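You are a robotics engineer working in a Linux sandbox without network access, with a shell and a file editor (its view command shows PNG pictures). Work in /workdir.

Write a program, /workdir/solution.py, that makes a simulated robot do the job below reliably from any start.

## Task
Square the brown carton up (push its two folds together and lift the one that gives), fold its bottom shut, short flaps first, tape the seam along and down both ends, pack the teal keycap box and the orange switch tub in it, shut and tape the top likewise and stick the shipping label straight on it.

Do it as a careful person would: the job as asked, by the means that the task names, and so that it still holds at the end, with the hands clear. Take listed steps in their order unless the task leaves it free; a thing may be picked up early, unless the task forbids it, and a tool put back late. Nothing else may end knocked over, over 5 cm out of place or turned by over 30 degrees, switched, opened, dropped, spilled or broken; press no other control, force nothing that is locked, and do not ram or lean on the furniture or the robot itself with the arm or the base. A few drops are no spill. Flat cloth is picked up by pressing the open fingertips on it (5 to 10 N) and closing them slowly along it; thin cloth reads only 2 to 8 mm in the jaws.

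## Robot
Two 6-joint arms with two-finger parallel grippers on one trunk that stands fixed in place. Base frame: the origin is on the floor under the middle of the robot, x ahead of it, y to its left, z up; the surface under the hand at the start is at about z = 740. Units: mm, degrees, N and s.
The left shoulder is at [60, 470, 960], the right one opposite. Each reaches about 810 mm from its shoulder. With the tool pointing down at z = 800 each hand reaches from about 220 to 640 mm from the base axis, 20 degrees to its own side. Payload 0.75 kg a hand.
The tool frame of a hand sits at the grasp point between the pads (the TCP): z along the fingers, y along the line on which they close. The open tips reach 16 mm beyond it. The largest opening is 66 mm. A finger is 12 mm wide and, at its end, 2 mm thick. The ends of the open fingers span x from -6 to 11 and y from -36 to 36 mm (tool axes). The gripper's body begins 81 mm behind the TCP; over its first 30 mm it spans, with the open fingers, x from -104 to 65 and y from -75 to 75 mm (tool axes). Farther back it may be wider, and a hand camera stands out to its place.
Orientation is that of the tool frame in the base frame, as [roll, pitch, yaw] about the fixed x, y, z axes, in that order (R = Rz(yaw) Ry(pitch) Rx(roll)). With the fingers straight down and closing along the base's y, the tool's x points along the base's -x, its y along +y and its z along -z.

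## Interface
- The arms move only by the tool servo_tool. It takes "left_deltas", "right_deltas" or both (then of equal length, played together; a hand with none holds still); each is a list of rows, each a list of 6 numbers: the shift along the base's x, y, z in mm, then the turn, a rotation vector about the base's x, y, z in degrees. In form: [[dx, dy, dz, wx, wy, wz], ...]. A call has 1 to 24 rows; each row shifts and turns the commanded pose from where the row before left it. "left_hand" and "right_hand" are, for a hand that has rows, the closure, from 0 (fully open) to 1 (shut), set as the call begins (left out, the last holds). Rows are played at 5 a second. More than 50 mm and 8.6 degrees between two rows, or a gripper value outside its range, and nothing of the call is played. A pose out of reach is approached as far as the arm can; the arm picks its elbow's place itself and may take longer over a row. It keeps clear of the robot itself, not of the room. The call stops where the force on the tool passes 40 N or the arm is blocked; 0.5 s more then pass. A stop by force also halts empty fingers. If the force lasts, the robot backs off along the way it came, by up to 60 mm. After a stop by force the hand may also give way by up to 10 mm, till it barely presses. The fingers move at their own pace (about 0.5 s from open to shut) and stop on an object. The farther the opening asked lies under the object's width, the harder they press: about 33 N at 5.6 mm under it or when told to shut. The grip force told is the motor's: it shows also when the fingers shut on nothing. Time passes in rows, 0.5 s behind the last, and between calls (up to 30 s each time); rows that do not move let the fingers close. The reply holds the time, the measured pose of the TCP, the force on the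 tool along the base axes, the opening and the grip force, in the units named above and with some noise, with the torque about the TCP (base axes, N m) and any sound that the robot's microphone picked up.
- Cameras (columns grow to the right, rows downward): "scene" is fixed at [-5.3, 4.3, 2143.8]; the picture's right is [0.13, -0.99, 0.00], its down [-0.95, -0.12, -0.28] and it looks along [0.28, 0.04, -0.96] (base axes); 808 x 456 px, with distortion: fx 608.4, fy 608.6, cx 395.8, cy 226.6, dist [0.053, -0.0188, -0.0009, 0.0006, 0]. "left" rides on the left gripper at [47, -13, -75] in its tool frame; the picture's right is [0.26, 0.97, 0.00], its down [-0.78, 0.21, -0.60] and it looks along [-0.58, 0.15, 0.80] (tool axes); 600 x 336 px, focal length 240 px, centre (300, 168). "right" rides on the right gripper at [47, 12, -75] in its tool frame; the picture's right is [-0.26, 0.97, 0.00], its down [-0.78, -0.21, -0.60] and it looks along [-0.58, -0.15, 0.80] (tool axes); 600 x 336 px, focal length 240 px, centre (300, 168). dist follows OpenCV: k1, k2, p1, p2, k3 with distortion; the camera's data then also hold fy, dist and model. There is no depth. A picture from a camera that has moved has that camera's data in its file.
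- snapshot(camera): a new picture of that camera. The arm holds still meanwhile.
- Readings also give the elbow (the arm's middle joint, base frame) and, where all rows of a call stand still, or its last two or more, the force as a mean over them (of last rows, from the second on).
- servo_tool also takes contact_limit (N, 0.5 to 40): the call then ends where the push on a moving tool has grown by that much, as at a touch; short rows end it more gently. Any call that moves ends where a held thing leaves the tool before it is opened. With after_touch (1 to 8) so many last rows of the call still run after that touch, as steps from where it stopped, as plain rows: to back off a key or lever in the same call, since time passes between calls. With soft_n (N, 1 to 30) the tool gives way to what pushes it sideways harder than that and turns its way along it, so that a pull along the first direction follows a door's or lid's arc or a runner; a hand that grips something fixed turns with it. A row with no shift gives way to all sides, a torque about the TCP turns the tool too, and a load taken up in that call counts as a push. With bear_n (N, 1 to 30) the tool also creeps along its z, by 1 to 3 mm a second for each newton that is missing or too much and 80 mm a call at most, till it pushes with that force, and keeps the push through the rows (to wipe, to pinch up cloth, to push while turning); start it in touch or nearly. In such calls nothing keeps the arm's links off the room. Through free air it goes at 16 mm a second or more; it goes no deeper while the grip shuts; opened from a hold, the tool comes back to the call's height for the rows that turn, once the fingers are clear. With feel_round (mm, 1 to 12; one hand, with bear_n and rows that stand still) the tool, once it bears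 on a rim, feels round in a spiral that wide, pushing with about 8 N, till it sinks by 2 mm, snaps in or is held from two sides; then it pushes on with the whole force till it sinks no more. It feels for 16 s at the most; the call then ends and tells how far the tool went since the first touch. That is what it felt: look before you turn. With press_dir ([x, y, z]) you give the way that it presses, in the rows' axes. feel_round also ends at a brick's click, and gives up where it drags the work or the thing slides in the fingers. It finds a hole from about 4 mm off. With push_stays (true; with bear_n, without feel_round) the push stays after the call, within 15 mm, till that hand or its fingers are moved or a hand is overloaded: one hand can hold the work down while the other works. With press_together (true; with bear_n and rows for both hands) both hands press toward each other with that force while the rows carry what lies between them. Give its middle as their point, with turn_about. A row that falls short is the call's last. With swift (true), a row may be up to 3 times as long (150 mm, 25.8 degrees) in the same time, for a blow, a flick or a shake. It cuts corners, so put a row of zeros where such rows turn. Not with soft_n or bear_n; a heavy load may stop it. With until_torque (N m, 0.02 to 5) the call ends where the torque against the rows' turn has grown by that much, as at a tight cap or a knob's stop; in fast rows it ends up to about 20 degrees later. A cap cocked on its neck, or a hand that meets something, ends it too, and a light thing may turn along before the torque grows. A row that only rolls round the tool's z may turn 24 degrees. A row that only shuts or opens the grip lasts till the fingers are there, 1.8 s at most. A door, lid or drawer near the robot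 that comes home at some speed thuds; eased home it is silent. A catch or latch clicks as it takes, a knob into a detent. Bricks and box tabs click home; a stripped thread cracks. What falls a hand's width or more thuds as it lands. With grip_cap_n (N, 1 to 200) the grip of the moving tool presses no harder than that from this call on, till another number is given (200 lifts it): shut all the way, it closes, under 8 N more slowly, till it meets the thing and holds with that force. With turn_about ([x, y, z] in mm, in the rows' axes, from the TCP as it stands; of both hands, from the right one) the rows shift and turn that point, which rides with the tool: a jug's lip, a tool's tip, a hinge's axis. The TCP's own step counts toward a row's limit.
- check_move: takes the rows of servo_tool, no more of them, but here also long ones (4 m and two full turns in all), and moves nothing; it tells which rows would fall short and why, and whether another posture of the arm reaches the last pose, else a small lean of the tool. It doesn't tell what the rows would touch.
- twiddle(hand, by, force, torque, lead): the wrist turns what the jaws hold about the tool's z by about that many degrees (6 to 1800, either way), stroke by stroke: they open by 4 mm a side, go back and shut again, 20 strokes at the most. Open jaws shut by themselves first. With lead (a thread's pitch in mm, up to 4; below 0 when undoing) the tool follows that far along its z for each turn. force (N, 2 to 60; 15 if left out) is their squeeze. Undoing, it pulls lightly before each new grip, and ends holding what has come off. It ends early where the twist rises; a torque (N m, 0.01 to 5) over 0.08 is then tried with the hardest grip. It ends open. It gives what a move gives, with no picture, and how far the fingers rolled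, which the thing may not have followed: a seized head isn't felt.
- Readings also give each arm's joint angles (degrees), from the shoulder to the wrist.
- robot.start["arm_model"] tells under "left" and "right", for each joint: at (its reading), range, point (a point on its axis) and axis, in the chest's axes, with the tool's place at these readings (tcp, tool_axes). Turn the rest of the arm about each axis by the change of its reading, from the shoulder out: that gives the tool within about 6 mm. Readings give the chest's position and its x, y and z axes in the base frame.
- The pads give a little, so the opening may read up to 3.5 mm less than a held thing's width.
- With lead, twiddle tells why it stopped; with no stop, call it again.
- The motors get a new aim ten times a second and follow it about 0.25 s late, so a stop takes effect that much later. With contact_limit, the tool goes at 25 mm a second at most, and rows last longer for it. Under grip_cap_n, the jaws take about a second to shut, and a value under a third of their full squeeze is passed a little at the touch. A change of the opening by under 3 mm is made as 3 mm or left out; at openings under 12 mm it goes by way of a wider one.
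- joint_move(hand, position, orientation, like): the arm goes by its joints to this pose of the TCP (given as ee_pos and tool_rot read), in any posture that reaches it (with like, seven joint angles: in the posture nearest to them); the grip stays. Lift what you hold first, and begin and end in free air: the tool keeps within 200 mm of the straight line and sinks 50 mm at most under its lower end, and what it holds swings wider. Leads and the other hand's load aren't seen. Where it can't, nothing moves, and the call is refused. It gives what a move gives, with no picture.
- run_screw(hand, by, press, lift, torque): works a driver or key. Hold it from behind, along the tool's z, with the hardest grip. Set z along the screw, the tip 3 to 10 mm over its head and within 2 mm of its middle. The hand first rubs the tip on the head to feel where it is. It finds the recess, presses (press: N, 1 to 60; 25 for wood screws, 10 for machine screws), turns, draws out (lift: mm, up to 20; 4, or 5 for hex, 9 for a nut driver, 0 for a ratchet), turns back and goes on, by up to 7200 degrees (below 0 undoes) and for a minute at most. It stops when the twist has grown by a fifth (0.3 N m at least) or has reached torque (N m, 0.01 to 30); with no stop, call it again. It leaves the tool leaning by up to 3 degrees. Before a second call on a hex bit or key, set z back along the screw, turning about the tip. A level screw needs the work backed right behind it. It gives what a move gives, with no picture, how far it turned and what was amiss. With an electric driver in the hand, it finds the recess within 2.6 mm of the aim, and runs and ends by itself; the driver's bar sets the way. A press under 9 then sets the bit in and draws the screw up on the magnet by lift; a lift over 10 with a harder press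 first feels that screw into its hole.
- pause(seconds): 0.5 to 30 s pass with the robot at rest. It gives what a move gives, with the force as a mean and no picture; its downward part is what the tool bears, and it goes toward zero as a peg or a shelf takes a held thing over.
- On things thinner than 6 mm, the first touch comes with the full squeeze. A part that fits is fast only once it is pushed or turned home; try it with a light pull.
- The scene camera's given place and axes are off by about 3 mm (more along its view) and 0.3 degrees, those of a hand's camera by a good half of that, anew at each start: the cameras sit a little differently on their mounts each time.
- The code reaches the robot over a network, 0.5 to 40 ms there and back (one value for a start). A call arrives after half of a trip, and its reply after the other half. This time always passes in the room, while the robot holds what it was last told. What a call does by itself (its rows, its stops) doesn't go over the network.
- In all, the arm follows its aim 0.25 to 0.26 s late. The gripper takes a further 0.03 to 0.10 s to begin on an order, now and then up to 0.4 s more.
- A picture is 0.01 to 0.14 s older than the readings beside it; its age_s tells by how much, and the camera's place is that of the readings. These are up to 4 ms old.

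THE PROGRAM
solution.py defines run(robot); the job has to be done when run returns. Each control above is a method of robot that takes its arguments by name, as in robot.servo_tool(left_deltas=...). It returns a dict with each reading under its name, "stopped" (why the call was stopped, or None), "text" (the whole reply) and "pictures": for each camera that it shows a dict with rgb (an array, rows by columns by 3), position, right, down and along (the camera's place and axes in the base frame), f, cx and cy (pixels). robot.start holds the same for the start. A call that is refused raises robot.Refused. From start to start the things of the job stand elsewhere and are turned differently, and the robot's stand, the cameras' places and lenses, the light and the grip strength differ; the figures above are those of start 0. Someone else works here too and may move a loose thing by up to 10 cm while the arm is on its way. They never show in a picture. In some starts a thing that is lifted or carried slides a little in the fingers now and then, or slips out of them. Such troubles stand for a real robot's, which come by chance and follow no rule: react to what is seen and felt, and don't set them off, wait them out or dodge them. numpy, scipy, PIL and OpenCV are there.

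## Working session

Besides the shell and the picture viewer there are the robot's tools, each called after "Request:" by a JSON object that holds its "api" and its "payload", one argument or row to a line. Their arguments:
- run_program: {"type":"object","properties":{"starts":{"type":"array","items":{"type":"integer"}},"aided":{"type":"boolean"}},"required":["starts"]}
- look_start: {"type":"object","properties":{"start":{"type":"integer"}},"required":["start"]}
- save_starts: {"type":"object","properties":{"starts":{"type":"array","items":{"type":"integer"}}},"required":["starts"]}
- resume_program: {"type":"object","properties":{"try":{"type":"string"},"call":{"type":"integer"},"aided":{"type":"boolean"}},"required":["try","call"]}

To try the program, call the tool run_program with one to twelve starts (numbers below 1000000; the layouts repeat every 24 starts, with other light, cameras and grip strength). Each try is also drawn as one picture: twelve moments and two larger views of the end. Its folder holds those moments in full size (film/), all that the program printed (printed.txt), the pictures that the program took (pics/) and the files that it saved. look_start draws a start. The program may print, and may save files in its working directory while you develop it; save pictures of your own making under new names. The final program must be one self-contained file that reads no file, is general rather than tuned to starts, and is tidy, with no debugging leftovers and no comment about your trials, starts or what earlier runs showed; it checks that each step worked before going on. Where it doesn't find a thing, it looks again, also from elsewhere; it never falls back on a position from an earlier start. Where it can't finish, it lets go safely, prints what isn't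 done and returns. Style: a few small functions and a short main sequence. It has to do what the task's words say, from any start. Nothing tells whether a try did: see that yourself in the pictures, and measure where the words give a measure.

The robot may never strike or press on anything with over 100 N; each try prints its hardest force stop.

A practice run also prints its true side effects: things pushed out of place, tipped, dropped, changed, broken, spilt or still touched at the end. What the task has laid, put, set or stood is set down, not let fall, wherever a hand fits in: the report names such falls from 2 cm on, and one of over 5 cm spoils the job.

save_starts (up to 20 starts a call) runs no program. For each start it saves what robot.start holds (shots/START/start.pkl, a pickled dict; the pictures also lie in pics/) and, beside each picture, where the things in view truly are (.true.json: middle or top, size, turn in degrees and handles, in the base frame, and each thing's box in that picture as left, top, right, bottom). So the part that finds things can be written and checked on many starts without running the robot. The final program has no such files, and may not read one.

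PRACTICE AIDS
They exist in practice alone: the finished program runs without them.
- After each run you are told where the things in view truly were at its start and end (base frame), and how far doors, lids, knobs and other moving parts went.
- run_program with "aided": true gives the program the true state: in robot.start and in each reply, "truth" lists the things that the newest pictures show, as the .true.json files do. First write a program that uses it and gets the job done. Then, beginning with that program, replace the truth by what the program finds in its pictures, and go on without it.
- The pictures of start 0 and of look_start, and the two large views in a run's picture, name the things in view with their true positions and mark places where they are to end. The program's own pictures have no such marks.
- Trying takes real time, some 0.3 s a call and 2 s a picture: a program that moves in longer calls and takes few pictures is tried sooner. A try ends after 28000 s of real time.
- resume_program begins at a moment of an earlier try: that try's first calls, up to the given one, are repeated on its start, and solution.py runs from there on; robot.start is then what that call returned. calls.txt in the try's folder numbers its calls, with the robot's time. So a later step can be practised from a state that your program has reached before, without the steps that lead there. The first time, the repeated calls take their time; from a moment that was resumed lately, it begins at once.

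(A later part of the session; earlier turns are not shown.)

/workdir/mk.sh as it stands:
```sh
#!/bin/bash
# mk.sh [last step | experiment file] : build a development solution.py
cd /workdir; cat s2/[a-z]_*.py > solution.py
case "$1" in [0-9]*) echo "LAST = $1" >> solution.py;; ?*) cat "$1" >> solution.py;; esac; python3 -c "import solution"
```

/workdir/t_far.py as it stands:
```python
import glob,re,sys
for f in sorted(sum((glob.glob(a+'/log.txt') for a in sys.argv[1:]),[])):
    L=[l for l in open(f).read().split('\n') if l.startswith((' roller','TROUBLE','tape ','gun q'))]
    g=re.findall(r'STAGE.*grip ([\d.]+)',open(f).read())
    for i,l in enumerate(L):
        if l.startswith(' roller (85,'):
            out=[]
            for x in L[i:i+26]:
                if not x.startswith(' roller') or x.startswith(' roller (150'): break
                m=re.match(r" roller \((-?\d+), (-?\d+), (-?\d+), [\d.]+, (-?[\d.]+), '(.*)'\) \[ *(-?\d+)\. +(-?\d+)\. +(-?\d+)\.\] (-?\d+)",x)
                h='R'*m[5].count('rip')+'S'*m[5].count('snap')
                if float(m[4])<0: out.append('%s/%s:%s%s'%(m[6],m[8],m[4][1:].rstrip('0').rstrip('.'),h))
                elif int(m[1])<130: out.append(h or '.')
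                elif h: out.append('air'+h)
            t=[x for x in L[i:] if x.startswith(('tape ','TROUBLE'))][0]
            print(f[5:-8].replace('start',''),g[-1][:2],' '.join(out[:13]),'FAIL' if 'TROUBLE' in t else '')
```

View /workdir/v/b.png

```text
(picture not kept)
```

View /workdir/v/a.png

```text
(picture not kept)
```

```bash
cd /workdir; sed -n '/^HELD_END/,$p' s2/g_tape.py
```

```text
HELD_END = vec(-36, 0, 0)  # in the label's frame; this end hangs over the feeder's edge
LABEL_OUTLINE = dashed(vec((-25, 50, 50, -25), (-38, -38, 38, 38), 0))
LABEL_GOALS = [pose((0, y, 0), rot_z(turn)) for y in (26, -26) for turn in (0, 180)]  # on one long flap, as in the leaflet


def pinches(tilt, droop=0):
    """Choices for the right hand on the label's end."""
    return np.array([tip_at(HELD_END + (0, y, 0), rot_x(droop * (y < 0)) @ rot_z(turn) @ rot_y(tilt) @ aim((1, 0, 0), (0, 0, spin)))
                     for y, turns in ((0, (-20, 0, 20)), (-22, (20, 35, 50))) for turn in turns for spin in (1, -1)])


LABEL_HOLDS = pinches(0, droop=9)  # off the feeder, the label lies along the fingers; held by a corner, it droops


def peeling_choices(rig):
    """For each pinch and some tilts: the hand before the label, on it and with it."""
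    on = np.stack([pinches(tilt) for tilt in (25, 30, 35)], 1)
    before = shifted(on, -38 * unit(on[..., :3, 2] * (1, 1, 0.1)))
    return raised(rig.places[LABEL], 75) @ np.stack([before, on, shifted(on, (-32, 0, 80))], 2)


def laying_pose(hold, pitch, angle, up=0, back=0):
    """The hand that holds the label's end at some pitch while the other end lies in its place."""
    return shifted(tip_at(HELD_END, rot_y(pitch), HELD_END) @ hold, (86 - 86 * cos(angle) - back, 0, 86 * sin(angle) + up))


LAYINGS = list(itertools.product(LABEL_GOALS, (30, 38, 46)))


def laying_margins(rig, tops, holds):
    """For some places of the parcel's top and some holds on the label, the margins of each goal and pitch."""
    stations = (50, 35), (45,), (28,), (10,), (10, 0, 40), (10, 50, 60)
    choices = np.stack([np.stack([goal @ laying_pose(holds, pitch, *at) for at in stations], 1) for goal, pitch in LAYINGS], 1)
    above = hand_gaps(rig.right, choices, [PARCEL], 14)
    awkward = [4 * (origin(goal)[1] < 0) for goal, _ in LAYINGS]  # for the left hand, which pins the label
    return np.minimum(margins(rig, rig.right, tops[:, None, None, None] @ choices, opening=14), 4 * above) - awkward


def peeling_margins(rig, tops):
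    choices = peeling_choices(rig)
    beside = hand_gaps(rig.right, inverse(tops)[:, None, None, None] @ choices, [PARCEL], 14)
    return np.minimum(margins(rig, rig.right, choices, opening=14, but=[LABEL]), beside - 6)


def pinch_margins(rig, tops):
    return np.minimum(peeling_margins(rig, tops).max(2), laying_margins(rig, tops, LABEL_HOLDS).max(2))


def labelling_scores(rig, sites):
    here = raised(rig.carton.frame, -UPRIGHT)
    return site_scores(sites, [lambda sites: pinch_margins(rig, raised(sites, UPRIGHT))],
                       crampedness(rig, sites) + remoteness(sites, *origin(here)[:2], yaw_of(here), 2))


def take_label(rig):
    """Peel the label off its feeder."""
    arm, at, top = rig.right, origin(raised(rig.places[LABEL], 75)), rig.carton.frame[None]
    locate(rig, LABEL, views_from(rig, {arm: vantage(rig, arm, at, 230, (0, 15, 30))}))
    pinch = pick_best(arm, pinch_margins(rig, top)[0])
    before, pinching, peeled = peeling_choices(rig)[pinch, peeling_margins(rig, top)[0, pinch].argmax()]
    travel(rig, {arm: raised(before, 40)}, 22)
    rig.move({arm: before})
    rig.settle(arm)
    rig.move({arm: pinching}, step=6)
    rig.settle(arm)
    rig.grip({arm: 0})
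    rig.label_hold = LABEL_HOLDS[pinch]
    arm.hold(in_tool(rig.label_hold, [(x, 0, -10, 35) for x in (0, 30)]))
    rig.move({arm: peeled}, step=6, batch=4)


def measure_label(rig):
    """Where the hand is on the label, which sags and may have turned in the fingers."""
    (left, right), hold = rig.arms, rig.label_hold
    label = right.pose @ inverse(hold)
    views = views_from(rig, {left: vantage(rig, left, origin(label), 260, (25, 35, 45), range(-150, -89, 15))})

    def slips(p):
        return tip_at(HELD_END + vec(p[..., 0], p[..., 1], 0), rot_y(p[..., 2]) @ rot_x(p[..., 3]) @ rot_z(p[..., 4]), HELD_END)

    fits = [fit(views, lambda p: (placed(label @ slips(p), LABEL_OUTLINE), None), (0, 0, sag, 0, 0), (6, 6, 10, 10, 12), [range(5)])
            for sag in (0, 10, 25)]
    best, quality = max(fits, key=lambda found: found[1])
    log('label in hand', best, round(quality, 2))  # DEV
    if quality < 0.2:
        right.hold()
        raise Failed("the label does not show in the fingers")
    rolls = vec(0, 4, -4, 8, -8, 12)  # laying it a little aslant is better than not reaching
    holds = inverse(slips(best * (1, 1, 0, 1, 1) + vec(0, 0, 0, rolls, 0))) @ hold
    scores = laying_margins(rig, rig.carton.frame[None], holds)[0].max(1)
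    log('rolls', scores)  # DEV
    rig.label_hold = holds[(np.minimum(scores, 0) - np.abs(rolls)).argmax()]
    return best[2]


def lay_label(rig):
    """Lay the label down from its free end, pin it with the other hand and let go."""
    left, right = rig.arms

    def plan():
        return LAYINGS[pick_best(right, laying_margins(rig, rig.carton.frame[None], rig.label_hold[None])[0, 0])]

    def laying(*at):
        return rig.carton.frame @ goal @ laying_pose(rig.label_hold, pitch, *at)

    goal, pitch = plan()
    hover_over_carton(rig, laying(50, 35))
    sag = np.clip(measure_label(rig), 0, 20)
    goal, pitch = plan()
    travel(rig, {right: laying(50, 35)})
    touching = pitch + sag
    rig.move({right: laying(touching, 14)})
    rig.settle(right)
    rig.follow({right: [laying(angle, 0, back) for angle, back in zip(np.linspace(touching, 10, 4), range(4))]}, step=5, batch=4)
    held, away = right.target, [laying(10, 0, 40), laying(10, 50, 60)]
    right.hold()
    press(rig, left, [apply(rig.carton.frame @ goal, (28, 0, 0))], rig.carton.blocks(range(4)) + hand_blocks(held), 8)
    rig.grip({right: 12})
    rig.move({right: away[0]}, step=5)
    rig.move({right: away[1]})
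    rig.move({left: raised(left.target, 40)})


def label_on_carton(rig):
    """The label's pose on the carton's top; None if it is not there."""
    views, at = observe(rig), origin(rig.carton.frame)
    return find(rig, views, LABEL, at[:2] - 80, at[:2] + 80, at[2] - 77)


def rub_label(rig, label):
    spots = [(0, 0), (-38, 0), (-38, 26), (0, 26), (38, 26), (38, 0), (38, -26), (0, -26), (-38, -26)]
    park(rig, rig.right)
    press(rig, rig.left, [apply(label, (x, y, 77)) for x, y in spots], rig.carton.blocks(range(4)), 8)
    rig.move({rig.left: raised(rig.left.target, 60)})


def stick_label(rig):
    if not len(rig.right.held) and label_on_carton(rig) is None:
        bring(rig, slide_shut, labelling_scores, range(8, 57, 8))
        take_label(rig)
    if len(rig.right.held):
        lay_label(rig)
    label = label_on_carton(rig)
    if label is None:
        raise Failed("the label is not on the carton")
    rub_label(rig, label)
    skew = wrap(yaw_of(label) - yaw_of(rig.carton.frame), 180)
    log('label', origin(inverse(rig.carton.frame) @ label).round(), round(skew, 1))  # DEV
    if abs(skew) > 6:
        print("Not done as asked: the label sits askew.")
```

```bash
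cd /workdir; cp solution.py final_113.py; for f in runs/10[4-9]_*/log.txt runs/110_*/log.txt; do s=$(basename $(dirname $f)); n=${s##*start}; l=$(grep "^label in hand\|^label \[\|^rolls" $f | tr '\n' ' ' | sed 's/  */ /g; s/label in hand//'); [ -n "$l" ] && echo "L$((n%24)) $s $l"; done | sort -V | cut -c1-150; ./mk.sh
```

```text
L0 104_start24  [ 0.1 -4.4 4.4 -2.3 0.9] 0.41 label [ -8. 26. -77.] -2.0 
L0 106_start72  [-5.2 -3.7 0.9 -2.7 3. ] 0.43 rolls [ -2.3 -4.7 -8.7 -6.5 -12.5 -5.7] label [ -1. -24. -77.] -1.7 
L0 109_start96  [-1.3 -6.4 11.2 -3.1 -0.8] 0.4 rolls [4.9 5. 4.8 5. 4.7 5.1] label [ -8. 29. -77.] -1.0 
L1 105_start49  [-0.6 -2.3 5.3 0.6 -2.5] 0.4 label [-10. 27. -77.] -1.8 
L1 106_start73  [ 0.1 0. 5.4 -0.6 -2.9] 0.39 rolls [18. 17.9 18.1 17.9 18.2 17.8] label [ -8. 25. -77.] -0.7 
L1 109_start97  [-1. 0.1 4.6 -2.6 -3.8] 0.39 rolls [18.1 18. 18.2 17.9 18.3 17.8] label [ -7. 23. -77.] -1.6 
L2 104_start26  [-1.2 -2.1 6.5 0.1 -0.9] 0.44 label [ -4. 23. -77.] 0.1 
L2 106_start74  [ 0.6 -2.4 7.9 -1.1 -2.6] 0.35 rolls [18.3 18.2 18.4 18.2 18.5 18.1] label [ -9. 29. -77.] -1.6 
L2 109_start98  [-3.4 -0.1 6.2 -0.4 -3.3] 0.4 rolls [18.2 18.1 18.3 18. 18.4 18. ] label [ -6. 24. -77.] 1.4 
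L3 104_start27  [ -2.9 1.7 9.2 -12.6 3.1] 0.43 label [ -8. 26. -77.] 0.9 
L3 106_start75  [-3.9 -2. 1.7 -0.9 4.3] 0.36 rolls [ -0.9 12.5 -13.8 13.9 -24.6 17.7] label [ -2. 26. -77.] -2.3 
L3 109_start99  [-3.2 2.6 5.2 -1.7 1.1] 0.37 rolls [ -1.4 9.8 -14.8 14. -28.5 14.1] label [ -9. -27. -77.] 0.4 
L4 105_start52  [-1.9 -1. 3.6 -9.5 2.3] 0.39 label [ -7. 23. -77.] -3.1 
L4 106_start76  [ 0.8 0.3 6.5 -0.4 -0.7] 0.39 rolls [17.6 17.6 17.7 17.5 17.8 17.4] label [ -9. 24. -77.] 0.1 
L4 109_start100  [ 0.7 -1.1 6.6 -1.7 -0.4] 0.41 rolls [17.7 17.6 17.8 17.5 17.8 17.5] label [ -6. 24. -77.] -1.6 
L5 104_start29  [ -1.1 -1.3 3.7 -11. 1. ] 0.37 label [ -9. 27. -77.] -1.9 
L5 106_start77  [ 4.8 -0. 9.9 -3.7 -0. ] 0.38 rolls [16.7 16.7 14.4 16.8 12.8 16.9] label [-13. 30. -77.] 2.1 
L5 109_start101  [-4. -3.6 2.5 -1.4 2.6] 0.36 rolls [12.8 12.9 10.9 13. 1.6 13.1] label [ -3. -24. -77.] -3.2 
L6 105_start54  [-2.6 1. 4.5 -8.9 0.6] 0.37 label [ -4. -27. -77.] 0.7 
L6 106_start78  [ 0.8 -4.7 -8.7 4.6 11.2] 0.12 label in hand [ 4.6 -6.6 -2.3 9. 14.5] 0.14 label in hand [ -5.4 6. -4.7 4.3 -12.6] 0.2 label in hand [
L6 109_start102  [-2.8 -2.8 3.6 -2.3 2.3] 0.36 rolls [ 9.4 9.3 5.5 11.2 1.7 12.5] label [ -3. -24. -77.] -0.2 
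L7 105_start55  [ 0.4 2.1 6.7 -11.8 -0.8] 0.39 label [ -9. -24. -77.] 3.6 
L7 109_start103  [ 2.6 -3.4 3.9 -1.1 0.8] 0.36 rolls [17.7 17.7 17.8 17.6 17.9 17.5] label [ -5. 23. -77.] -2.0 
L8 105_start56  [-3.5 -1.5 2.2 -8.7 2.1] 0.38 label [ -4. -27. -77.] -1.0 
L8 109_start104  [-2.1 -1.7 3.2 -0.3 1.3] 0.43 rolls [17.6 17.6 17.7 17.5 17.8 17.4] label [ -7. 26. -77.] -2.1 
L9 105_start57  [ -5.2 2.3 7.7 -10.8 1.1] 0.4 label [ -8. -28. -77.] 1.4 
L9 109_start105  [ 8.9 4.6 16.6 -4.4 -5.4] 0.34 rolls [2.4 2.4 2.4 2.3 2.5 2.3] label [-16. 21. -77.] 2.6 
L10 105_start58  [ -2. -0.8 7.2 -12.1 3.5] 0.39 label [-10. -23. -77.] 1.2 
L10 109_start106  [-4.5 -1.4 2.8 -1. 2.2] 0.37 rolls [ -8.3 4.3 -20.9 13.8 -32.2 14. ] label [ -4. -23. -77.] -1.1 
L11 105_start59  [-3.7 0. 3.1 -8.8 3. ] 0.37 label [ -5. 23. -77.] 0.6 
L11 109_start107  [-4. -0.2 1.9 -0.9 3. ] 0.38 rolls [16.9 17. 16.8 17.1 6.9 17.2] label [ -4. 24. -77.] -0.4 
L12 105_start60  [-5. -1.1 3.9 -8.5 2.1] 0.44 label [ -6. 28. -77.] -0.2 
L12 110_start108  [-5.9 -0.6 3.8 -1.9 3.1] 0.41 rolls [16.8 16.9 9.2 17. -0.7 17.1] label [ -4. 25. -77.] -2.2 
L13 104_start37  [-0.6 -4. 4.2 0.1 -2.5] 0.43 label [ -8. 25. -77.] -0.8 
L13 106_start85  [-1.1 -0.7 4.2 -0.7 -1.7] 0.44 rolls [18.1 18.1 18.2 18. 18.3 17.9] label [ -8. 28. -77.] -1.4 
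L13 110_start109  [-4.8 -2.7 1.8 -0.4 -1.4] 0.44 rolls [18.2 18.2 18.3 18.1 18.4 18. ] label [ -6. 27. -77.] -2.6 
L14 110_start110  [-4.2 -2.3 4.2 -2.9 1.2] 0.43 rolls [-0.5 4.9 -2.5 2.6 -3.9 2.3] label [ -5. -22. -77.] -0.4 
L15 110_start111  [-4.9 -5. 2.7 0.1 0.8] 0.41 rolls [16.6 16.7 16.5 16.7 16.6 16.8] label [ 1. 26. -77.] -0.6 
L17 104_start41  [ -3. 1.7 5.1 -10. 3.3] 0.42 label [ -7. 31. -77.] -0.5 
L17 106_start89  [-0.2 1.1 7.6 -4.6 3.4] 0.4 rolls [16.8 16.8 16.7 16.9 8.9 17. ] label [ -9. 26. -77.] 0.5 
L17 110_start113  [-0.3 -0.2 6.6 -3. 4. ] 0.4 rolls [16.9 17. 16.9 17.1 14.7 17.2] label [-10. 27. -77.] -0.8 
L18 104_start42  [ -1.2 1.3 7.5 -11.4 1.2] 0.38 
L18 105_start66  [-1. 0.2 4.9 -7.8 -0.3] 0.41 
L18 106_start90  [-4.2 0.6 3.7 -2. 4.3] 0.42 rolls [ -4.4 6.6 -13.8 15.8 -999. 15.9] label [ -5. 29. -77.] -3.0 
L18 110_start114  [ 1. -1.2 5.2 -3. 3.6] 0.43 rolls [ -6.4 4.3 -15.6 15. -999. 15.9] label [ -7. 30. -77.] -0.7 
L19 104_start43  [-5.4 -3.5 1.9 1.7 3.1] 0.38 label [ -5. 28. -77.] -1.7 
L19 110_start115  [ 2.6 -2.1 10.8 -3.3 -1.7] 0.37 rolls [11.1 11.1 11.1 11.2 11.2 11.2] label [-13. 26. -77.] 1.1 
L20 104_start44  [-1. -2.9 6. -0.6 1.4] 0.42 label [ -6. 25. -77.] -3.1 
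L20 110_start116  [-1.3 -3. 5.9 -1.5 -0.1] 0.42 rolls [11.9 11.9 11.8 12. 11.7 12. ] label [ -5. 27. -77.] -0.7 
L21 104_start45  [ -2.4 2.7 7.5 -10.7 0.5] 0.41 label [ -7. 27. -77.] 0.6 
L21 106_start93  [-1.9 0. 5.7 -4.9 0.9] 0.39 rolls [16.9 17. 7.7 17.1 -1.8 17.2] label [ -2. 39. -77.] -1.8 
L21 110_start117  [-5.1 -0.9 3.9 1.4 3.2] 0.4 rolls [17.1 17.2 16.9 17.3 9.8 17.4] label [ -2. 24. -77.] -2.4 
L22 104_start46  [-0.4 4.2 5.4 -9.8 3.9] 0.41 label [ -7. 29. -77.] -1.0 
L22 106_start94  [-3.1 -2.1 2.9 -2. 5.8] 0.39 rolls [12.9 13. 12.9 13.1 9.7 13.2] label [ -7. -24. -77.] -3.1 
L22 110_start118  [-1.1 -1.7 2.9 -1.7 5. ] 0.41 rolls [16.9 17. 16.8 17.1 16.8 17.2] label [-10. 27. -77.] -1.6 
L23 110_start119  [-2.6 -2.4 3.6 -2.4 3.7] 0.36 rolls [ 5. 1.7 -4.1 -0.9 -7.4 -0.7] label [ -3. -26. -77.] -0.5 
```

Request:
{"api": "run_program", "payload": {
  "starts": [120,125,129],
  "aided": true
}}

```text
start 120: the program ran to its end; ended at 1472 s after 857 calls; force stops 0; side effects: none; picture: runs/114_start120/film.png
truly, at the start (base frame, mm): teal keycap box middle [318.0, -242.0, 756.0], turned 125.0 degrees; brown carton inside top [330.0, 211.0, 818.0], turned -69.0 degrees; orange switch tub middle [425.0, -81.0, 771.0], turned -147.0 degrees; shipping label middle [541.0, -128.0, 815.0], turned -92.0 degrees; brown carton left wall middle [357.0, 254.0, 748.0], turned to 2.0 degrees (shut 90.0, open 0.0); brown carton left bottom flap middle [282.0, 225.0, 748.0], turned to 0.0 degrees (shut 90.0, open 0.0); brown carton left top flap middle [431.0, 282.0, 748.0], turned to 0.0 degrees (shut 90.0, open 0.0); brown carton front bottom flap middle [289.0, 196.0, 742.0], turned to 0.0 degrees (shut 90.0, open 0.0); brown carton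 front top flap middle [446.0, 255.0, 742.0], turned to 0.0 degrees (shut 90.0, open 0.0); brown carton back wall middle [420.0, 85.0, 751.0], turned to 178.0 degrees (shut 90.0, open 0.0); brown carton back bottom flap middle [342.0, 56.0, 751.0], turned to 0.0 degrees (shut 90.0, open 0.0); brown carton back top flap middle [499.0, 115.0, 751.0], turned to 0.0 degrees (shut 90.0, open 0.0); brown carton right bottom flap middle [356.0, 29.0, 744.0], turned to -0.0 degrees (shut 90.0, open 0.0); blue tape gun middle [443.0, 502.0, 769.0], turned 17.0 degrees; carton leaflet middle [741.0, 226.0, 873.0], turned -94.0 degrees; label feeder middle [574.0, -129.0, 777.0], turned -92.0 degrees
truly, at the end (base frame, mm): brown carton middle [318.0, 136.0, 787.0], turned 41.0 degrees; shipping label middle [338.0, 90.0, 835.0], turned -48.0 degrees; sticker roll middle [316.0, -500.0, 752.0], turned 90.0 degrees; blue tape gun middle [450.0, 503.0, 769.0], turned 17.0 degrees; teal t-shirt middle [500.0, -755.0, 742.0], its own corners (two of the hem, then the upper outer ends) [[231.0, -586.0, 742.0], [250.0, -950.0, 743.0], [641.0, -1022.0, 743.0], [612.0, -474.0, 743.0]], the middle of its top edge [724.0, -743.0, 742.0], 100% lying open; brown carton front top flap middle [343.0, 107.0, 833.0], turned to 90.2 degrees (shut 90.0, open 0.0); brown carton right top flap middle [422.0, 123.0, 829.0], turned to 89.8 degrees (shut 90.0, open 0.0); brown carton right wall middle [450.0, 149.0, 787.0], turned to 88.8 degrees (shut 90.0, open 0.0)
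truly, parts that move: brown carton left wall turns from 90 (shut) to 0 (open) degrees: 2 at the start, 2 to 91.6 on the way, 88.8 at the end; brown carton left bottom flap turns from 90 (shut) to 0 (open) degrees: 0 at the start, 0 to 111 on the way, 89.7 at the end; brown carton left top flap turns from 90 (shut) to 0 (open) degrees: 0 at the start, 0 to 101.7 on the way, 89.8 at the end; brown carton front bottom flap turns from 90 (shut) to 0 (open) degrees: 0 at the start, -3.8 to 90.3 on the way, 90 at the end; brown carton front top flap turns from 90 (shut) to 0 (open) degrees: 0 at the start, -78.9 to 90.3 on the way, 90.2 at the end; brown carton back wall turns from 90 (shut) to 0 (open) degrees: 178 at the start, 88.4 to 178 on the way, 91.2 at the end; brown carton back bottom flap turns from 90 (shut) to 0 (open) degrees: 0 at the start, -0.8 to 90.3 on the way, 89.9 at the end; brown carton back top flap turns from 90 (shut) to 0 (open) degrees: 0 at the start, -77 to 90.3 on the way, 90.1 at the end
the tape does not catch on the carton: trying again

start 125: the program ran to its end; ended at 1244 s after 768 calls; force stops 0; side effects: none; picture: runs/114_start125/film.png
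truly, at the start (base frame, mm): teal keycap box middle [340.0, -69.0, 756.0], turned 139.0 degrees; brown carton inside top [442.0, 386.0, 818.0], turned -120.0 degrees; orange switch tub middle [363.0, 65.0, 771.0], turned 155.0 degrees; shipping label middle [546.0, 20.0, 815.0], turned -103.0 degrees; brown carton left bottom flap middle [422.0, 433.0, 748.0], turned to 0.0 degrees (shut 90.0, open 0.0); brown carton front bottom flap middle [404.0, 409.0, 742.0], turned to 0.0 degrees (shut 90.0, open 0.0); brown carton back bottom flap middle [328.0, 280.0, 751.0], turned to 0.0 degrees (shut 90.0, open 0.0); brown carton right wall middle [385.0, 211.0, 744.0], turned to 2.0 degrees (shut 90.0, open 0.0); brown carton left wall middle [491.0, 392.0, 748.0], turned to 2.0 degrees (shut 90.0, open 0.0); brown carton right bottom flap middle [316.0, 252.0, 744.0], turned to -0.0 degrees (shut 90.0, open 0.0); brown carton right top flap middle [454.0, 171.0, 744.0], turned to -0.0 degrees (shut 90.0, open 0.0); brown carton back wall middle [400.0, 237.0, 751.0], turned to 178.0 degrees (shut 90.0, open 0.0); brown carton back top flap middle [472.0, 195.0, 751.0], turned to 0.0 degrees (shut 90.0, open 0.0); blue tape gun middle [438.0, 599.0, 769.0], turned 14.0 degrees; brown carton left top flap middle [560.0, 352.0, 748.0], turned to 0.0 degrees (shut 90.0, open 0.0); brown carton front top flap middle [548.0, 324.0, 742.0], turned to 0.0 degrees (shut 90.0, open 0.0)
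truly, at the end (base frame, mm): brown carton middle [304.0, 150.0, 787.0], turned 40.0 degrees; shipping label middle [324.0, 107.0, 835.0], turned -46.0 degrees; sticker roll middle [316.0, -400.0, 752.0], turned 90.0 degrees; teal t-shirt middle [500.0, -654.0, 742.0], its own corners (two of the hem, then the upper outer ends) [[231.0, -486.0, 742.0], [251.0, -850.0, 743.0], [642.0, -922.0, 743.0], [613.0, -374.0, 743.0]], the middle of its top edge [724.0, -643.0, 742.0], 100% lying open; blue tape gun middle [457.0, 593.0, 769.0], turned 4.0 degrees; brown carton front top flap middle [329.0, 121.0, 833.0], turned to 90.2 degrees (shut 90.0, open 0.0); brown carton right top flap middle [408.0, 135.0, 829.0], turned to 89.9 degrees (shut 90.0, open 0.0); brown carton right wall middle [437.0, 160.0, 787.0], turned to 88.8 degrees (shut 90.0, open 0.0); badge tub middle [296.0, -905.0, 760.0], turned -90.0 degrees; brown carton back top flap middle [381.0, 63.0, 833.0], turned to 90.1 degrees (shut 90.0, open 0.0)
truly, parts that move: brown carton left bottom flap turns from 90 (shut) to 0 (open) degrees: 0 at the start, 0 to 108.9 on the way, 89.7 at the end; brown carton front bottom flap turns from 90 (shut) to 0 (open) degrees: 0 at the start, -5.3 to 90.3 on the way, 90 at the end; brown carton back bottom flap turns from 90 (shut) to 0 (open) degrees: 0 at the start, -0.5 to 90.3 on the way, 90 at the end; brown carton right wall turns from 90 (shut) to 0 (open) degrees: 2 at the start, 2 to 90.8 on the way, 88.8 at the end; brown carton left wall turns from 90 (shut) to 0 (open) degrees: 2 at the start, 2 to 90.8 on the way, 88.8 at the end; brown carton right bottom flap turns from 90 (shut) to 0 (open) degrees: -0 at the start, -0 to 110.4 on the way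, 89.7 at the end; brown carton right top flap turns from 90 (shut) to 0 (open) degrees: -0 at the start, -0.1 to 105.7 on the way, 89.9 at the end; brown carton back wall turns from 90 (shut) to 0 (open) degrees: 178 at the start, 89.2 to 178 on the way, 91.2 at the end

start 129: the program ran to its end; ended at 1191 s after 783 calls; force stops 0; side effects: none; picture: runs/114_start129/film.png
truly, at the start (base frame, mm): teal keycap box middle [364.0, -174.0, 756.0], turned 49.0 degrees; brown carton inside top [472.0, 248.0, 818.0], turned -95.0 degrees; orange switch tub middle [513.0, -202.0, 771.0], turned -179.0 degrees; shipping label middle [604.0, -105.0, 815.0], turned -90.0 degrees; brown carton right bottom flap middle [417.0, 72.0, 744.0], turned to -0.0 degrees (shut 90.0, open 0.0); brown carton back bottom flap middle [415.0, 103.0, 751.0], turned to 0.0 degrees (shut 90.0, open 0.0); brown carton back wall middle [499.0, 96.0, 751.0], turned to 178.0 degrees (shut 90.0, open 0.0); brown carton left bottom flap middle [434.0, 282.0, 748.0], turned to 0.0 degrees (shut 90.0, open 0.0); brown carton front bottom flap middle [428.0, 252.0, 742.0], turned to 0.0 degrees (shut 90.0, open 0.0); label feeder middle [637.0, -105.0, 777.0], turned -90.0 degrees; brown carton back top flap middle [583.0, 89.0, 751.0], turned to 0.0 degrees (shut 90.0, open 0.0); brown carton left wall middle [514.0, 275.0, 748.0], turned to 2.0 degrees (shut 90.0, open 0.0); brown carton left top flap middle [593.0, 269.0, 748.0], turned to 0.0 degrees (shut 90.0, open 0.0); brown carton front top flap middle [595.0, 238.0, 742.0], turned to 0.0 degrees (shut 90.0, open 0.0); blue tape gun middle [480.0, 489.0, 769.0], turned 10.0 degrees
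truly, at the end (base frame, mm): brown carton middle [344.0, 136.0, 787.0], turned 39.0 degrees; shipping label middle [373.0, 94.0, 835.0], turned -51.0 degrees; sticker roll middle [416.0, -500.0, 752.0], turned 90.0 degrees; blue tape gun middle [491.0, 497.0, 769.0], turned 14.0 degrees; brown carton front top flap middle [368.0, 107.0, 833.0], turned to 90.2 degrees (shut 90.0, open 0.0); brown carton right top flap middle [447.0, 120.0, 829.0], turned to 89.9 degrees (shut 90.0, open 0.0); brown carton right wall middle [476.0, 144.0, 787.0], turned to 88.9 degrees (shut 90.0, open 0.0); teal t-shirt middle [600.0, -755.0, 742.0], its own corners (two of the hem, then the upper outer ends) [[331.0, -586.0, 742.0], [350.0, -950.0, 743.0], [741.0, -1022.0, 743.0], [712.0, -474.0, 743.0]], the middle of its top edge [824.0, -743.0, 742.0], 100% lying open
truly, parts that move: brown carton right bottom flap turns from 90 (shut) to 0 (open) degrees: -0 at the start, -0 to 109.8 on the way, 89.7 at the end; brown carton back bottom flap turns from 90 (shut) to 0 (open) degrees: 0 at the start, -1 to 90.3 on the way, 90 at the end; brown carton back wall turns from 90 (shut) to 0 (open) degrees: 178 at the start, 89.3 to 178 on the way, 91.1 at the end; brown carton left bottom flap turns from 90 (shut) to 0 (open) degrees: 0 at the start, 0 to 113.6 on the way, 89.7 at the end; brown carton front bottom flap turns from 90 (shut) to 0 (open) degrees: 0 at the start, -4.9 to 90.3 on the way, 90 at the end; brown carton back top flap turns from 90 (shut) to 0 (open) degrees: 0 at the start, -77.4 to 90.3 on the way, 90.1 at the end; brown carton left wall turns from 90 (shut) to 0 (open) degrees: 2 at the start, 2 to 90.7 on the way, 88.9 at the end; brown carton left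 top flap turns from 90 (shut) to 0 (open) degrees: 0 at the start, 0 to 108.7 on the way, 89.9 at the end
```

```bash
cd /workdir; python3 t_far.py 'runs/114_*'; for s in 120 125 129; do echo == $s; grep "^label\|^rolls\|TROUBLE\|^gun q\|^tape " runs/114_start$s/log.txt | cut -c1-170; done; grep " roller" runs/114_start120/log.txt | sed -n 28,66p | cut -c1-130
```

```text
114_120 33 R . . 125/-21:4 121/-19:4R 120/-35:5.5 119/-47:5.5R 118/-49:4 121/-50:4S 
114_120 33 R R . 124/-23:4 123/-22:4 123/-21:4 122/-31:4 127/-34:5 130/-38:5 128/-29:6 127/-29:6 127/-25:7 127/-29:7 FAIL
114_120 33 R R . 122/-22:4R 120/-37:5.5 122/-51:5.5 126/-53:4 129/-52:4S 
114_125 33 R . R 126/-21:4R 123/-34:5.5 123/-42:5.5R 122/-48:4 124/-48:4S 
114_125 33 R . . 130/-25:4R 128/-38:5.5R 128/-47:5.5RS 125/-50:4R 126/-49:4S 
114_129 27 R R . 126/-24:4 124/-22:4 123/-21:4R 125/-41:5.5R 130/-58:5.5 131/-56:4 132/-53:4S 
114_129 27 R R . 127/-27:4R 127/-42:5.5 131/-56:5.5RRS 131/-56:4 134/-53:4S 
== 120
gun q0.44 [-6.6  3.6 -8.1  0.  -7.1  0. ] true [ 5.7 -2.9 -1.2] roller err [ 4.1 -3.6  2. ]
tape [69 73 58 58 62 63 56 53 50 37 36 34 38 35] [0.3 0.4 0.7 0.2 0.2]
gun q0.47 [-5.5  2.9 -8.4  0.5 -0.7  0.2] true [-1.  -0.1 -3.1] roller err [ 5.7 -3.5  0. ]
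TROUBLE tape_seam the tape does not catch on the carton #663 [('tape_far_end', 2154), ('catch', 2130)]
gun q0.46 [-6.4  3.7 -7.8  0.3 -1.4  0.2] true [-0.3 -1.5 -2.7] roller err [ 5.1 -4.4 -0.3]
tape [58 60 57 59 59 58 58 58 57 56 56 56 33 35] [0.6 0.7 1.2 0.1 0.1]
label in hand [ 7.1 -4.4 12.4 -3.9 -1.8] 0.36
rolls [14.6 14.4 14.7 14.3 14.8 14.1]
label [-16.  28. -77.] 0.4
== 125
gun q0.47 [-10.6   0.3  -5.4   0.3  -3.9  -0.2] true [ 3.4 -8.2 -1.5] roller err [2.6 0.5 2.3]
tape [71 71 63 63 63 62 61 60 59 59 58 57 41 41] [0.3 0.4 1.3 0.2 0.1]
gun q0.47 [-3.2 -1.5 -1.3  0.5 -3.2  0.9] true [ 3.2 -2.   0.8] roller err [ 0.7 -1.5  2.2]
tape [51 53 58 59 61 60 61 61 59 60 58 59 41 38] [0.3 0.4 0.7 0.2 0.2]
label in hand [ 6.4 -1.4 12.4 -6.1 -3.4] 0.39
rolls [16.8 16.9 16.8 16.9  8.  17. ]
label [-14.  32. -77.] 2.4
== 129
gun q0.44 [ -5.3   5.  -10.1   0.2  -3.1  -0.3] true [ 2.9 -4.  -8.4] roller err [ 1.6 -3.9  1. ]
tape [82 77 29 34 40 48 51 53 54 58 58 60 45 44] [0.3 0.4 1.3 0.3 0.2]
gun q0.45 [-3.9  3.7 -6.3  0.3  0.8  0.5] true [-1.1 -3.4 -5. ] roller err [ 0.3 -5.1  0.3]
tape [76 78 32 37 41 48 50 52 52 50 54 53 37 39] [0.3 0.4 1.4 0.2 0.2]
label in hand [-0.5  1.1  5.6 -0.5  0.9] 0.43
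rolls [17.8 17.7 17.8 17.6 17.9 17.6]
label [ -6.  25. -77.] -0.8
 roller (110, -48, 56, 0, -5.5, ' rip') [119.  -0. -47.] 56 T[125.  -5. -49.]54 w22.0
 roller (110, -48, 44, 0, -4.0, '') [118.   1. -49.] 44 T[125.  -4. -51.]42 w22.0
 roller (110, -48, 36, 0, -4.0, ' snap') [121.   1. -50.] 36 T[126.  -4. -50.]34 w22.0
 roller (150, -44, 35, 0, 0.0, '') [162.   4. -47.] 35 T[168.  -2. -47.]32 w22.0
 roller (155, 30, 10, 0, 0.0, '') [168.   2.  28.] 10 T[174.  -2.  30.]7 w22.0
gun q0.47 [-5.5  2.9 -8.4  0.5 -0.7  0.2] true [-1.  -0.1 -3.1] roller err [ 5.7 -3.5  0. ]
 roller (-140, 20, -4, 0, 0.0, '') [-140.    1.   18.] -4 T[-141.   -1.   23.]-4 w21.9
 roller (-130, -44, -4, 0, 0.0, '') [-129.    3.  -48.] -5 T[-131.    1.  -42.]-5 w21.9
 roller (-128, -44, 1, 0, 4.0, '') [-118.   -0.  -47.] -1 T[-121.   -5.  -42.]0 w21.9
 roller (-118, -44, 1, 0, 4.0, '') [-115.    1.  -47.] 0 T[-120.   -4.  -42.]1 w21.9
 roller (-115, -44, 1, 0, 4.0, '') [-115.    2.  -46.] 0 T[-122.   -4.  -43.]2 w21.9
 roller (-115, -44, 1, 0, 4.0, '') [-115.    2.  -46.] 0 T[-122.   -4.  -43.]2 w21.9
 roller (-115, -26, 1, 0, 4.0, ' rip') [-113.    1.  -28.] 0 T[-120.   -7.  -24.]2 w21.9
 roller (-113, -44, 1, 0, 5.5, ' rip') [-113.   -1.  -46.] 1 T[-120.  -14.  -42.]3 w22.2
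 roller (-113, -28, 1, 0, 5.5, '') [-116.    0.  -31.] 3 T[-118.  -17.  -28.]4 w22.6
 roller (-116, -14, 1, 0, 5.5, ' rip') [-119.   -0.  -16.] 3 T[-119.  -16.  -13.]3 w23.2
 roller (-119, -2, 1, 0, 5.5, ' rip') [-109.   -5.    2.] 0 T[-110.  -20.    5.]0 w23.4
 roller (-126, 2, -4, 0, 0.0, '') [-125.    2.    1.] -5 T[-128.  -14.    2.]-4 w21.9
 roller (-126, 26, -4, 0, 0.0, '') [-125.    1.   25.] -4 T[-129.  -15.   25.]-3 w21.9
 roller (-94, 26, -4, 0, 0.0, '') [-95.   4.  24.] -4 T[-99. -11.  24.]-3 w21.9
 roller (-92, 10, -4, 9, 0.0, '') [-94.   6.   8.] -4 T[-96. -11.   9.]-3 w21.9
 roller (-75, 9, 0, 12, 1.0, ' rip') [-75.   1.   6.] 0 T[-77. -12.   8.]0 w21.9
 roller (-25, 10, 9, 17, 1.0, ' rip, rip') [-25.   1.   6.] 9 T[-28. -11.   8.]9 w21.9
 roller (40, 10, 10, 17, 1.0, ' rip, rip') [39.  6.  6.] 10 T[37. -5.  7.]10 w21.9
 roller (85, 10, 11, 17, 1.0, ' rip') [85.  6.  6.] 11 T[82. -3.  8.]11 w21.9
 roller (100, 10, 22, 13, 0.0, ' rip') [96.  4.  5.] 22 T[92. -3.  7.]22 w21.9
 roller (112, 12, 42, 3, 0.0, '') [115.   3.   4.] 41 T[113.  -4.   9.]41 w21.9
 roller (133, 4, 56, 0, 0.0, '') [133.   2.   1.] 56 T[133.  -6.   4.]56 w21.9
 roller (133, -19, 56, 0, 0.0, '') [134.   1. -24.] 56 T[134.  -6. -20.]56 w21.9
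 roller (128, -19, 56, 0, -4.0, '') [124.   1. -23.] 56 T[127.  -6. -22.]55 w21.9
 roller (124, -19, 56, 0, -4.0, '') [123.   1. -22.] 56 T[126.  -8. -22.]55 w21.9
 roller (123, -19, 56, 0, -4.0, '') [123.   2. -21.] 56 T[126.  -8. -22.]55 w21.9
 roller (123, -31, 56, 0, -4.0, '') [122.  -0. -31.] 56 T[127.  -8. -33.]54 w22.0
 roller (122, -19, 56, 0, -5.0, '') [127.   2. -34.] 52 T[126.  -8. -32.]52 w22.6
 roller (127, -31, 56, 0, -5.0, '') [130.   1. -38.] 54 T[127.  -8. -31.]55 w23.2
 roller (128, -19, 56, 0, -6.0, '') [128.   1. -29.] 54 T[127.   1. -26.]55 w23.8
 roller (128, -31, 56, 0, -6.0, '') [127.  -0. -29.] 56 T[128.  -0. -26.]56 w23.8
 roller (127, -19, 56, 0, -7.0, '') [127.   1. -25.] 56 T[127.   3. -22.]56 w23.8
 roller (127, -31, 56, 0, -7.0, '') [127.  -2. -29.] 56 T[127.   4. -26.]56 w23.9
```

```bash
cd /workdir; grep -l "LABEL_HOLDS\|measure_label" t*.py lib0.py; cat lib0.py | head -40; echo ----; cat t_l2.py | head -40; echo ----; cat s2/d_cam.py | sed -n 1,110p
```

```text
t_l2.py
import numpy as np, cv2, pickle, json
from scipy.spatial.transform import Rotation as Rot
def rpy(r): return Rot.from_euler('xyz',r,degrees=True).as_matrix()
def rv(v): return Rot.from_rotvec(np.array(v,float),degrees=True).as_matrix()
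def unit(v): v=np.array(v,float); return v/np.linalg.norm(v)
def frame(z,x):
    z=unit(z); x=np.array(x,float); x=unit(x-z*(x@z)); return np.stack([x,np.cross(z,x),z],1)
class Bot:
    def __init__(s,robot):
        s.r=robot; s.last=robot.start
        s.cmd={h:s.pose(h) for h in('left','right')}
    def pose(s,h): return np.array(s.last[h+'_ee_pos'],float),rpy(s.last[h+'_tool_rot'])
    def go(s,step=40,turn=8,grip={},still=1,**tg):
        n=1;D={}
        for h,(p,R) in tg.items():
            p0,R0=s.cmd[h]; d=np.array(p,float)-p0; w=Rot.from_matrix(R@R0.T).as_rotvec(degrees=True)
            D[h]=np.r_[d,w]; n=max(n,int(np.ceil(np.linalg.norm(d)/step)),int(np.ceil(np.linalg.norm(w)/turn)))
        rows={h:[list(map(float,D[h]/n))]*n+[[0.]*6]*still for h in D}
        for i in range(0,n+still,24):
            kw={h+'_deltas':rows[h][i:i+24] for h in D}
            kw.update({h+'_hand':g for h,g in grip.items()})
            s.last=s.r.servo_tool(**kw)
            if s.last['stopped']: print('STOP',s.last['stopped'])
        for h,(p,R) in tg.items():
            s.cmd[h]=(np.array(p,float),R); q,Q=s.pose(h)
            print(h,'err',(q-p).round(1),Rot.from_matrix(Q@R.T).as_rotvec(degrees=True).round(1),'F',s.last[h+'_ft_force'],'j',s.last[h+'_joint angles'])
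def camlook(h,eye,at,right):
    # tool pose so that the hand camera is at eye and looks at 'at'
    sg=1 if h=='left' else -1
    C=np.stack([unit([sg*.26,.97,0]),unit([-.78,sg*.21,-.6]),unit([-.58,sg*.15,.8])],1)
    z=unit(np.array(at,float)-eye); W=frame(z,right); R=W@C.T
    u,_,vt=np.linalg.svd(R); R=u@vt
    return np.array(eye,float)-R@np.array([47,-13*sg,-75]),R
----
from g_ import *
import time
G_=labelling_scores.__globals__; G_['site_note']=lambda *a:0
def best(rig,ys,yaws):
    sites=level(*combinations(np.arange(max(rig.edge + 100, 320), 440, 12), ys, yaws))
    t=time.time(); s=labelling_scores(rig,sites); i=s.argmax(); tops=raised(sites[i:i+1],UPRIGHT)
    pm=pinch_margins(rig,tops)[0]; k=pm.argmax(); lm=laying_margins(rig,tops,G_['LABEL_HOLDS'])[0,k]
    return '%s %d s%.0f pinch%d peel%.0f lay%.0f g%d (%.1fs)'%(origin(sites[i])[:2].round(),yaw_of(sites[i]),s[i],k,peeling_margins(rig,tops)[0,k].max(),lm.max(),lm.argmax()//3,time.time()-t)
for s in (3,5,6,10,14,17,18,21):
    rig=rig_of(s); rig.carton=Carton(level(385,60,42),UPRIGHT,0,[90]*4)
    print(s,origin(rig.places[LABEL])[:2].round(),round(yaw_of(rig.places[LABEL])),best(rig,range(-40,180,15),range(0,49,8)),'|', best(rig,range(-40,230,15),range(-16,81,8)) if s in (17,18) else '')
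----


# ---------------------------------------------------------------- pictures

class View:
    """A picture and the pose of the camera that took it."""

    def __init__(self, rig, arm=None):
        self.arm, self.name = arm, arm.name if arm else "scene"
        data = rig.robot.snapshot(camera=self.name)["pictures"][self.name]
        self.given, self.q = camera_pose(data), arm.q if arm else None
        self.rgb = np.ascontiguousarray(data["rgb"])
        self.focal, self.centre = vec(data["f"], data.get("fy", data["f"])), vec(data["cx"], data["cy"])
        self.dist = np.array(data.get("dist", np.zeros(5)), float)
        self.pose = self.place(arm.offsets, arm.mount) if arm else self.place(None, rig.scene_mount)
        self.free, self.cache = self.free_of_arms(rig), {}
        keep(rig, self)  # DEV

    def place(self, offsets, mount):
        """The camera's pose under a calibration of its arm (if it has one) and its mount."""
        if self.arm is None:
            return self.given @ mount
        on_tool = inverse(forward(self.arm.side, self.q)) @ self.given
        return forward(self.arm.side, self.q + offsets) @ on_tool @ mount

    def free_of_arms(self, rig):
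        """A mask of the pixels that no arm hides."""
        corners, parts = vec(*combinations(*[(-1, 1)] * 3)), []
        for arm in rig.arms:
            if arm is self.arm:
                section = [(-9, -2, 18), (13, -2, 18), (13, 6, 18), (-28, -2, -70), (20, -2, -60), (26, 30, -50), (0, 45, -70)]
                parts += [apply(arm.pose, (section + vec(0, arm.opening / 2, 0)) * (1, side, 1)) for side in (1, -1)]
            else:
                parts += [apply(T, corners * half) for T, half in arm_blocks(arm)[:7]]
        mask = np.ones(self.rgb.shape[:2], np.uint8)
        for points in parts:
            points = points[apply(inverse(self.pose), points)[:, 2] > 5]
            if len(points) > 2:
                cv2.fillConvexPoly(mask, cv2.convexHull(self.project(points).astype(np.int32)), 0)
        return mask

    def project(self, points):
        x, y, depth = np.moveaxis(apply(inverse(self.pose), points), -1, 0)
        x, y = x / np.maximum(depth, 1), y / np.maximum(depth, 1)
        if self.dist.any():
            (k1, k2, p1, p2, k3), r = self.dist, np.minimum(x * x + y * y, 2)
            gain = 1 + r * (k1 + r * (k2 + r * k3))
            x, y = x * gain + 2 * p1 * x * y + p2 * (r + 2 * x * x), y * gain + p1 * (r + 2 * y * y) + 2 * p2 * x * y
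        return np.clip(np.stack([x, y], -1) * self.focal + self.centre, -2e4, 2e4)

    def rays(self, pixels):
        """Unit rays through pixels, in the camera's axes."""
        flat = ((np.reshape(pixels, (-1, 2)) - self.centre) / self.focal).reshape(-1, 1, 2)
        flat = cv2.undistortPoints(flat, np.eye(3), self.dist).reshape(-1, 2)
        return unit(np.c_[flat, np.ones(len(flat))])

    def sample(self, image, points):
        """The image's values where a grid of points shows; zero outside the picture."""
        return cv2.remap(image, self.project(points).astype(np.float32), None, cv2.INTER_LINEAR)


def grid(low, high, height, cell):
    """Points of a level rectangle, x along the columns and y along the rows."""
    return vec(*np.meshgrid(np.arange(low[0], high[0], cell), np.arange(low[1], high[1], cell)), height)


# ---------------------------------------------------------------- calibration

PRINTED_LEVELS = TABLE + vec(32, 62, 75)  # the printed tops of the keycap box, the tub and the label
ARM_SPREAD = vec(1, .5, .7, 3, 2, 3, 1.3, 1.3, 1.0, .17, .17, .17)
SCENE_SPREAD = vec(2.5, 2.5, 4, .25, .25, .25)


def features(view):
    """Rays, rough places and descriptors of the marks that a view shows on the table."""
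    low, height = vec(200, -450), TABLE + 40
    points = grid(low, (850, 650), height, 1.0)
    gray = cv2.cvtColor(view.rgb, cv2.COLOR_RGB2GRAY)
    seen = cv2.erode(view.sample(np.ones_like(gray), points), np.ones((9, 9), np.uint8))
    sift = cv2.SIFT_create(contrastThreshold=0.015, enable_precise_upscale=True)
    top = view.sample(gray, points)
    marks = list({mark.pt: mark for mark in sift.detect(top, seen)}.values())
    for mark in marks:
        mark.angle = 0
    marks, descriptors = sift.compute(top, marks)
    if len(marks) < 2:
        return None
    places = np.c_[np.array([mark.pt for mark in marks]) + low, np.full(len(marks), height)]
    return view.rays(view.project(places)), places, descriptors


def matches(views):
    """For each mark that two views share: the views' numbers and their rays to it."""
    found, pairs = [features(view) for view in views], []
    for i, j in itertools.combinations(range(len(views)), 2):
        if found[i] is None or found[j] is None:
            continue
        (rays_i, at_i, text_i), (rays_j, at_j, text_j) = found[i], found[j]
        for best, second in cv2.BFMatcher().knnMatch(text_i, text_j, k=2):
            a, b = best.queryIdx, best.trainIdx
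            if best.distance < min(0.7 * second.distance, 220) and norm(at_i[a] - at_j[b]) < 120:
                pairs.append((i, j, rays_i[a], rays_j[b]))
    if len(pairs) < 150:
        raise Failed("the cameras show too little to calibrate the arms")
    return [np.array(column) for column in zip(*pairs)]


def meeting(poses, i, j, rays_i, rays_j):
    """How far pairs of rays miss (pixels), at what height they meet, and pixels per mm of that height."""
    a = np.einsum("nij,nj->ni", poses[i, :3, :3], rays_i)
```

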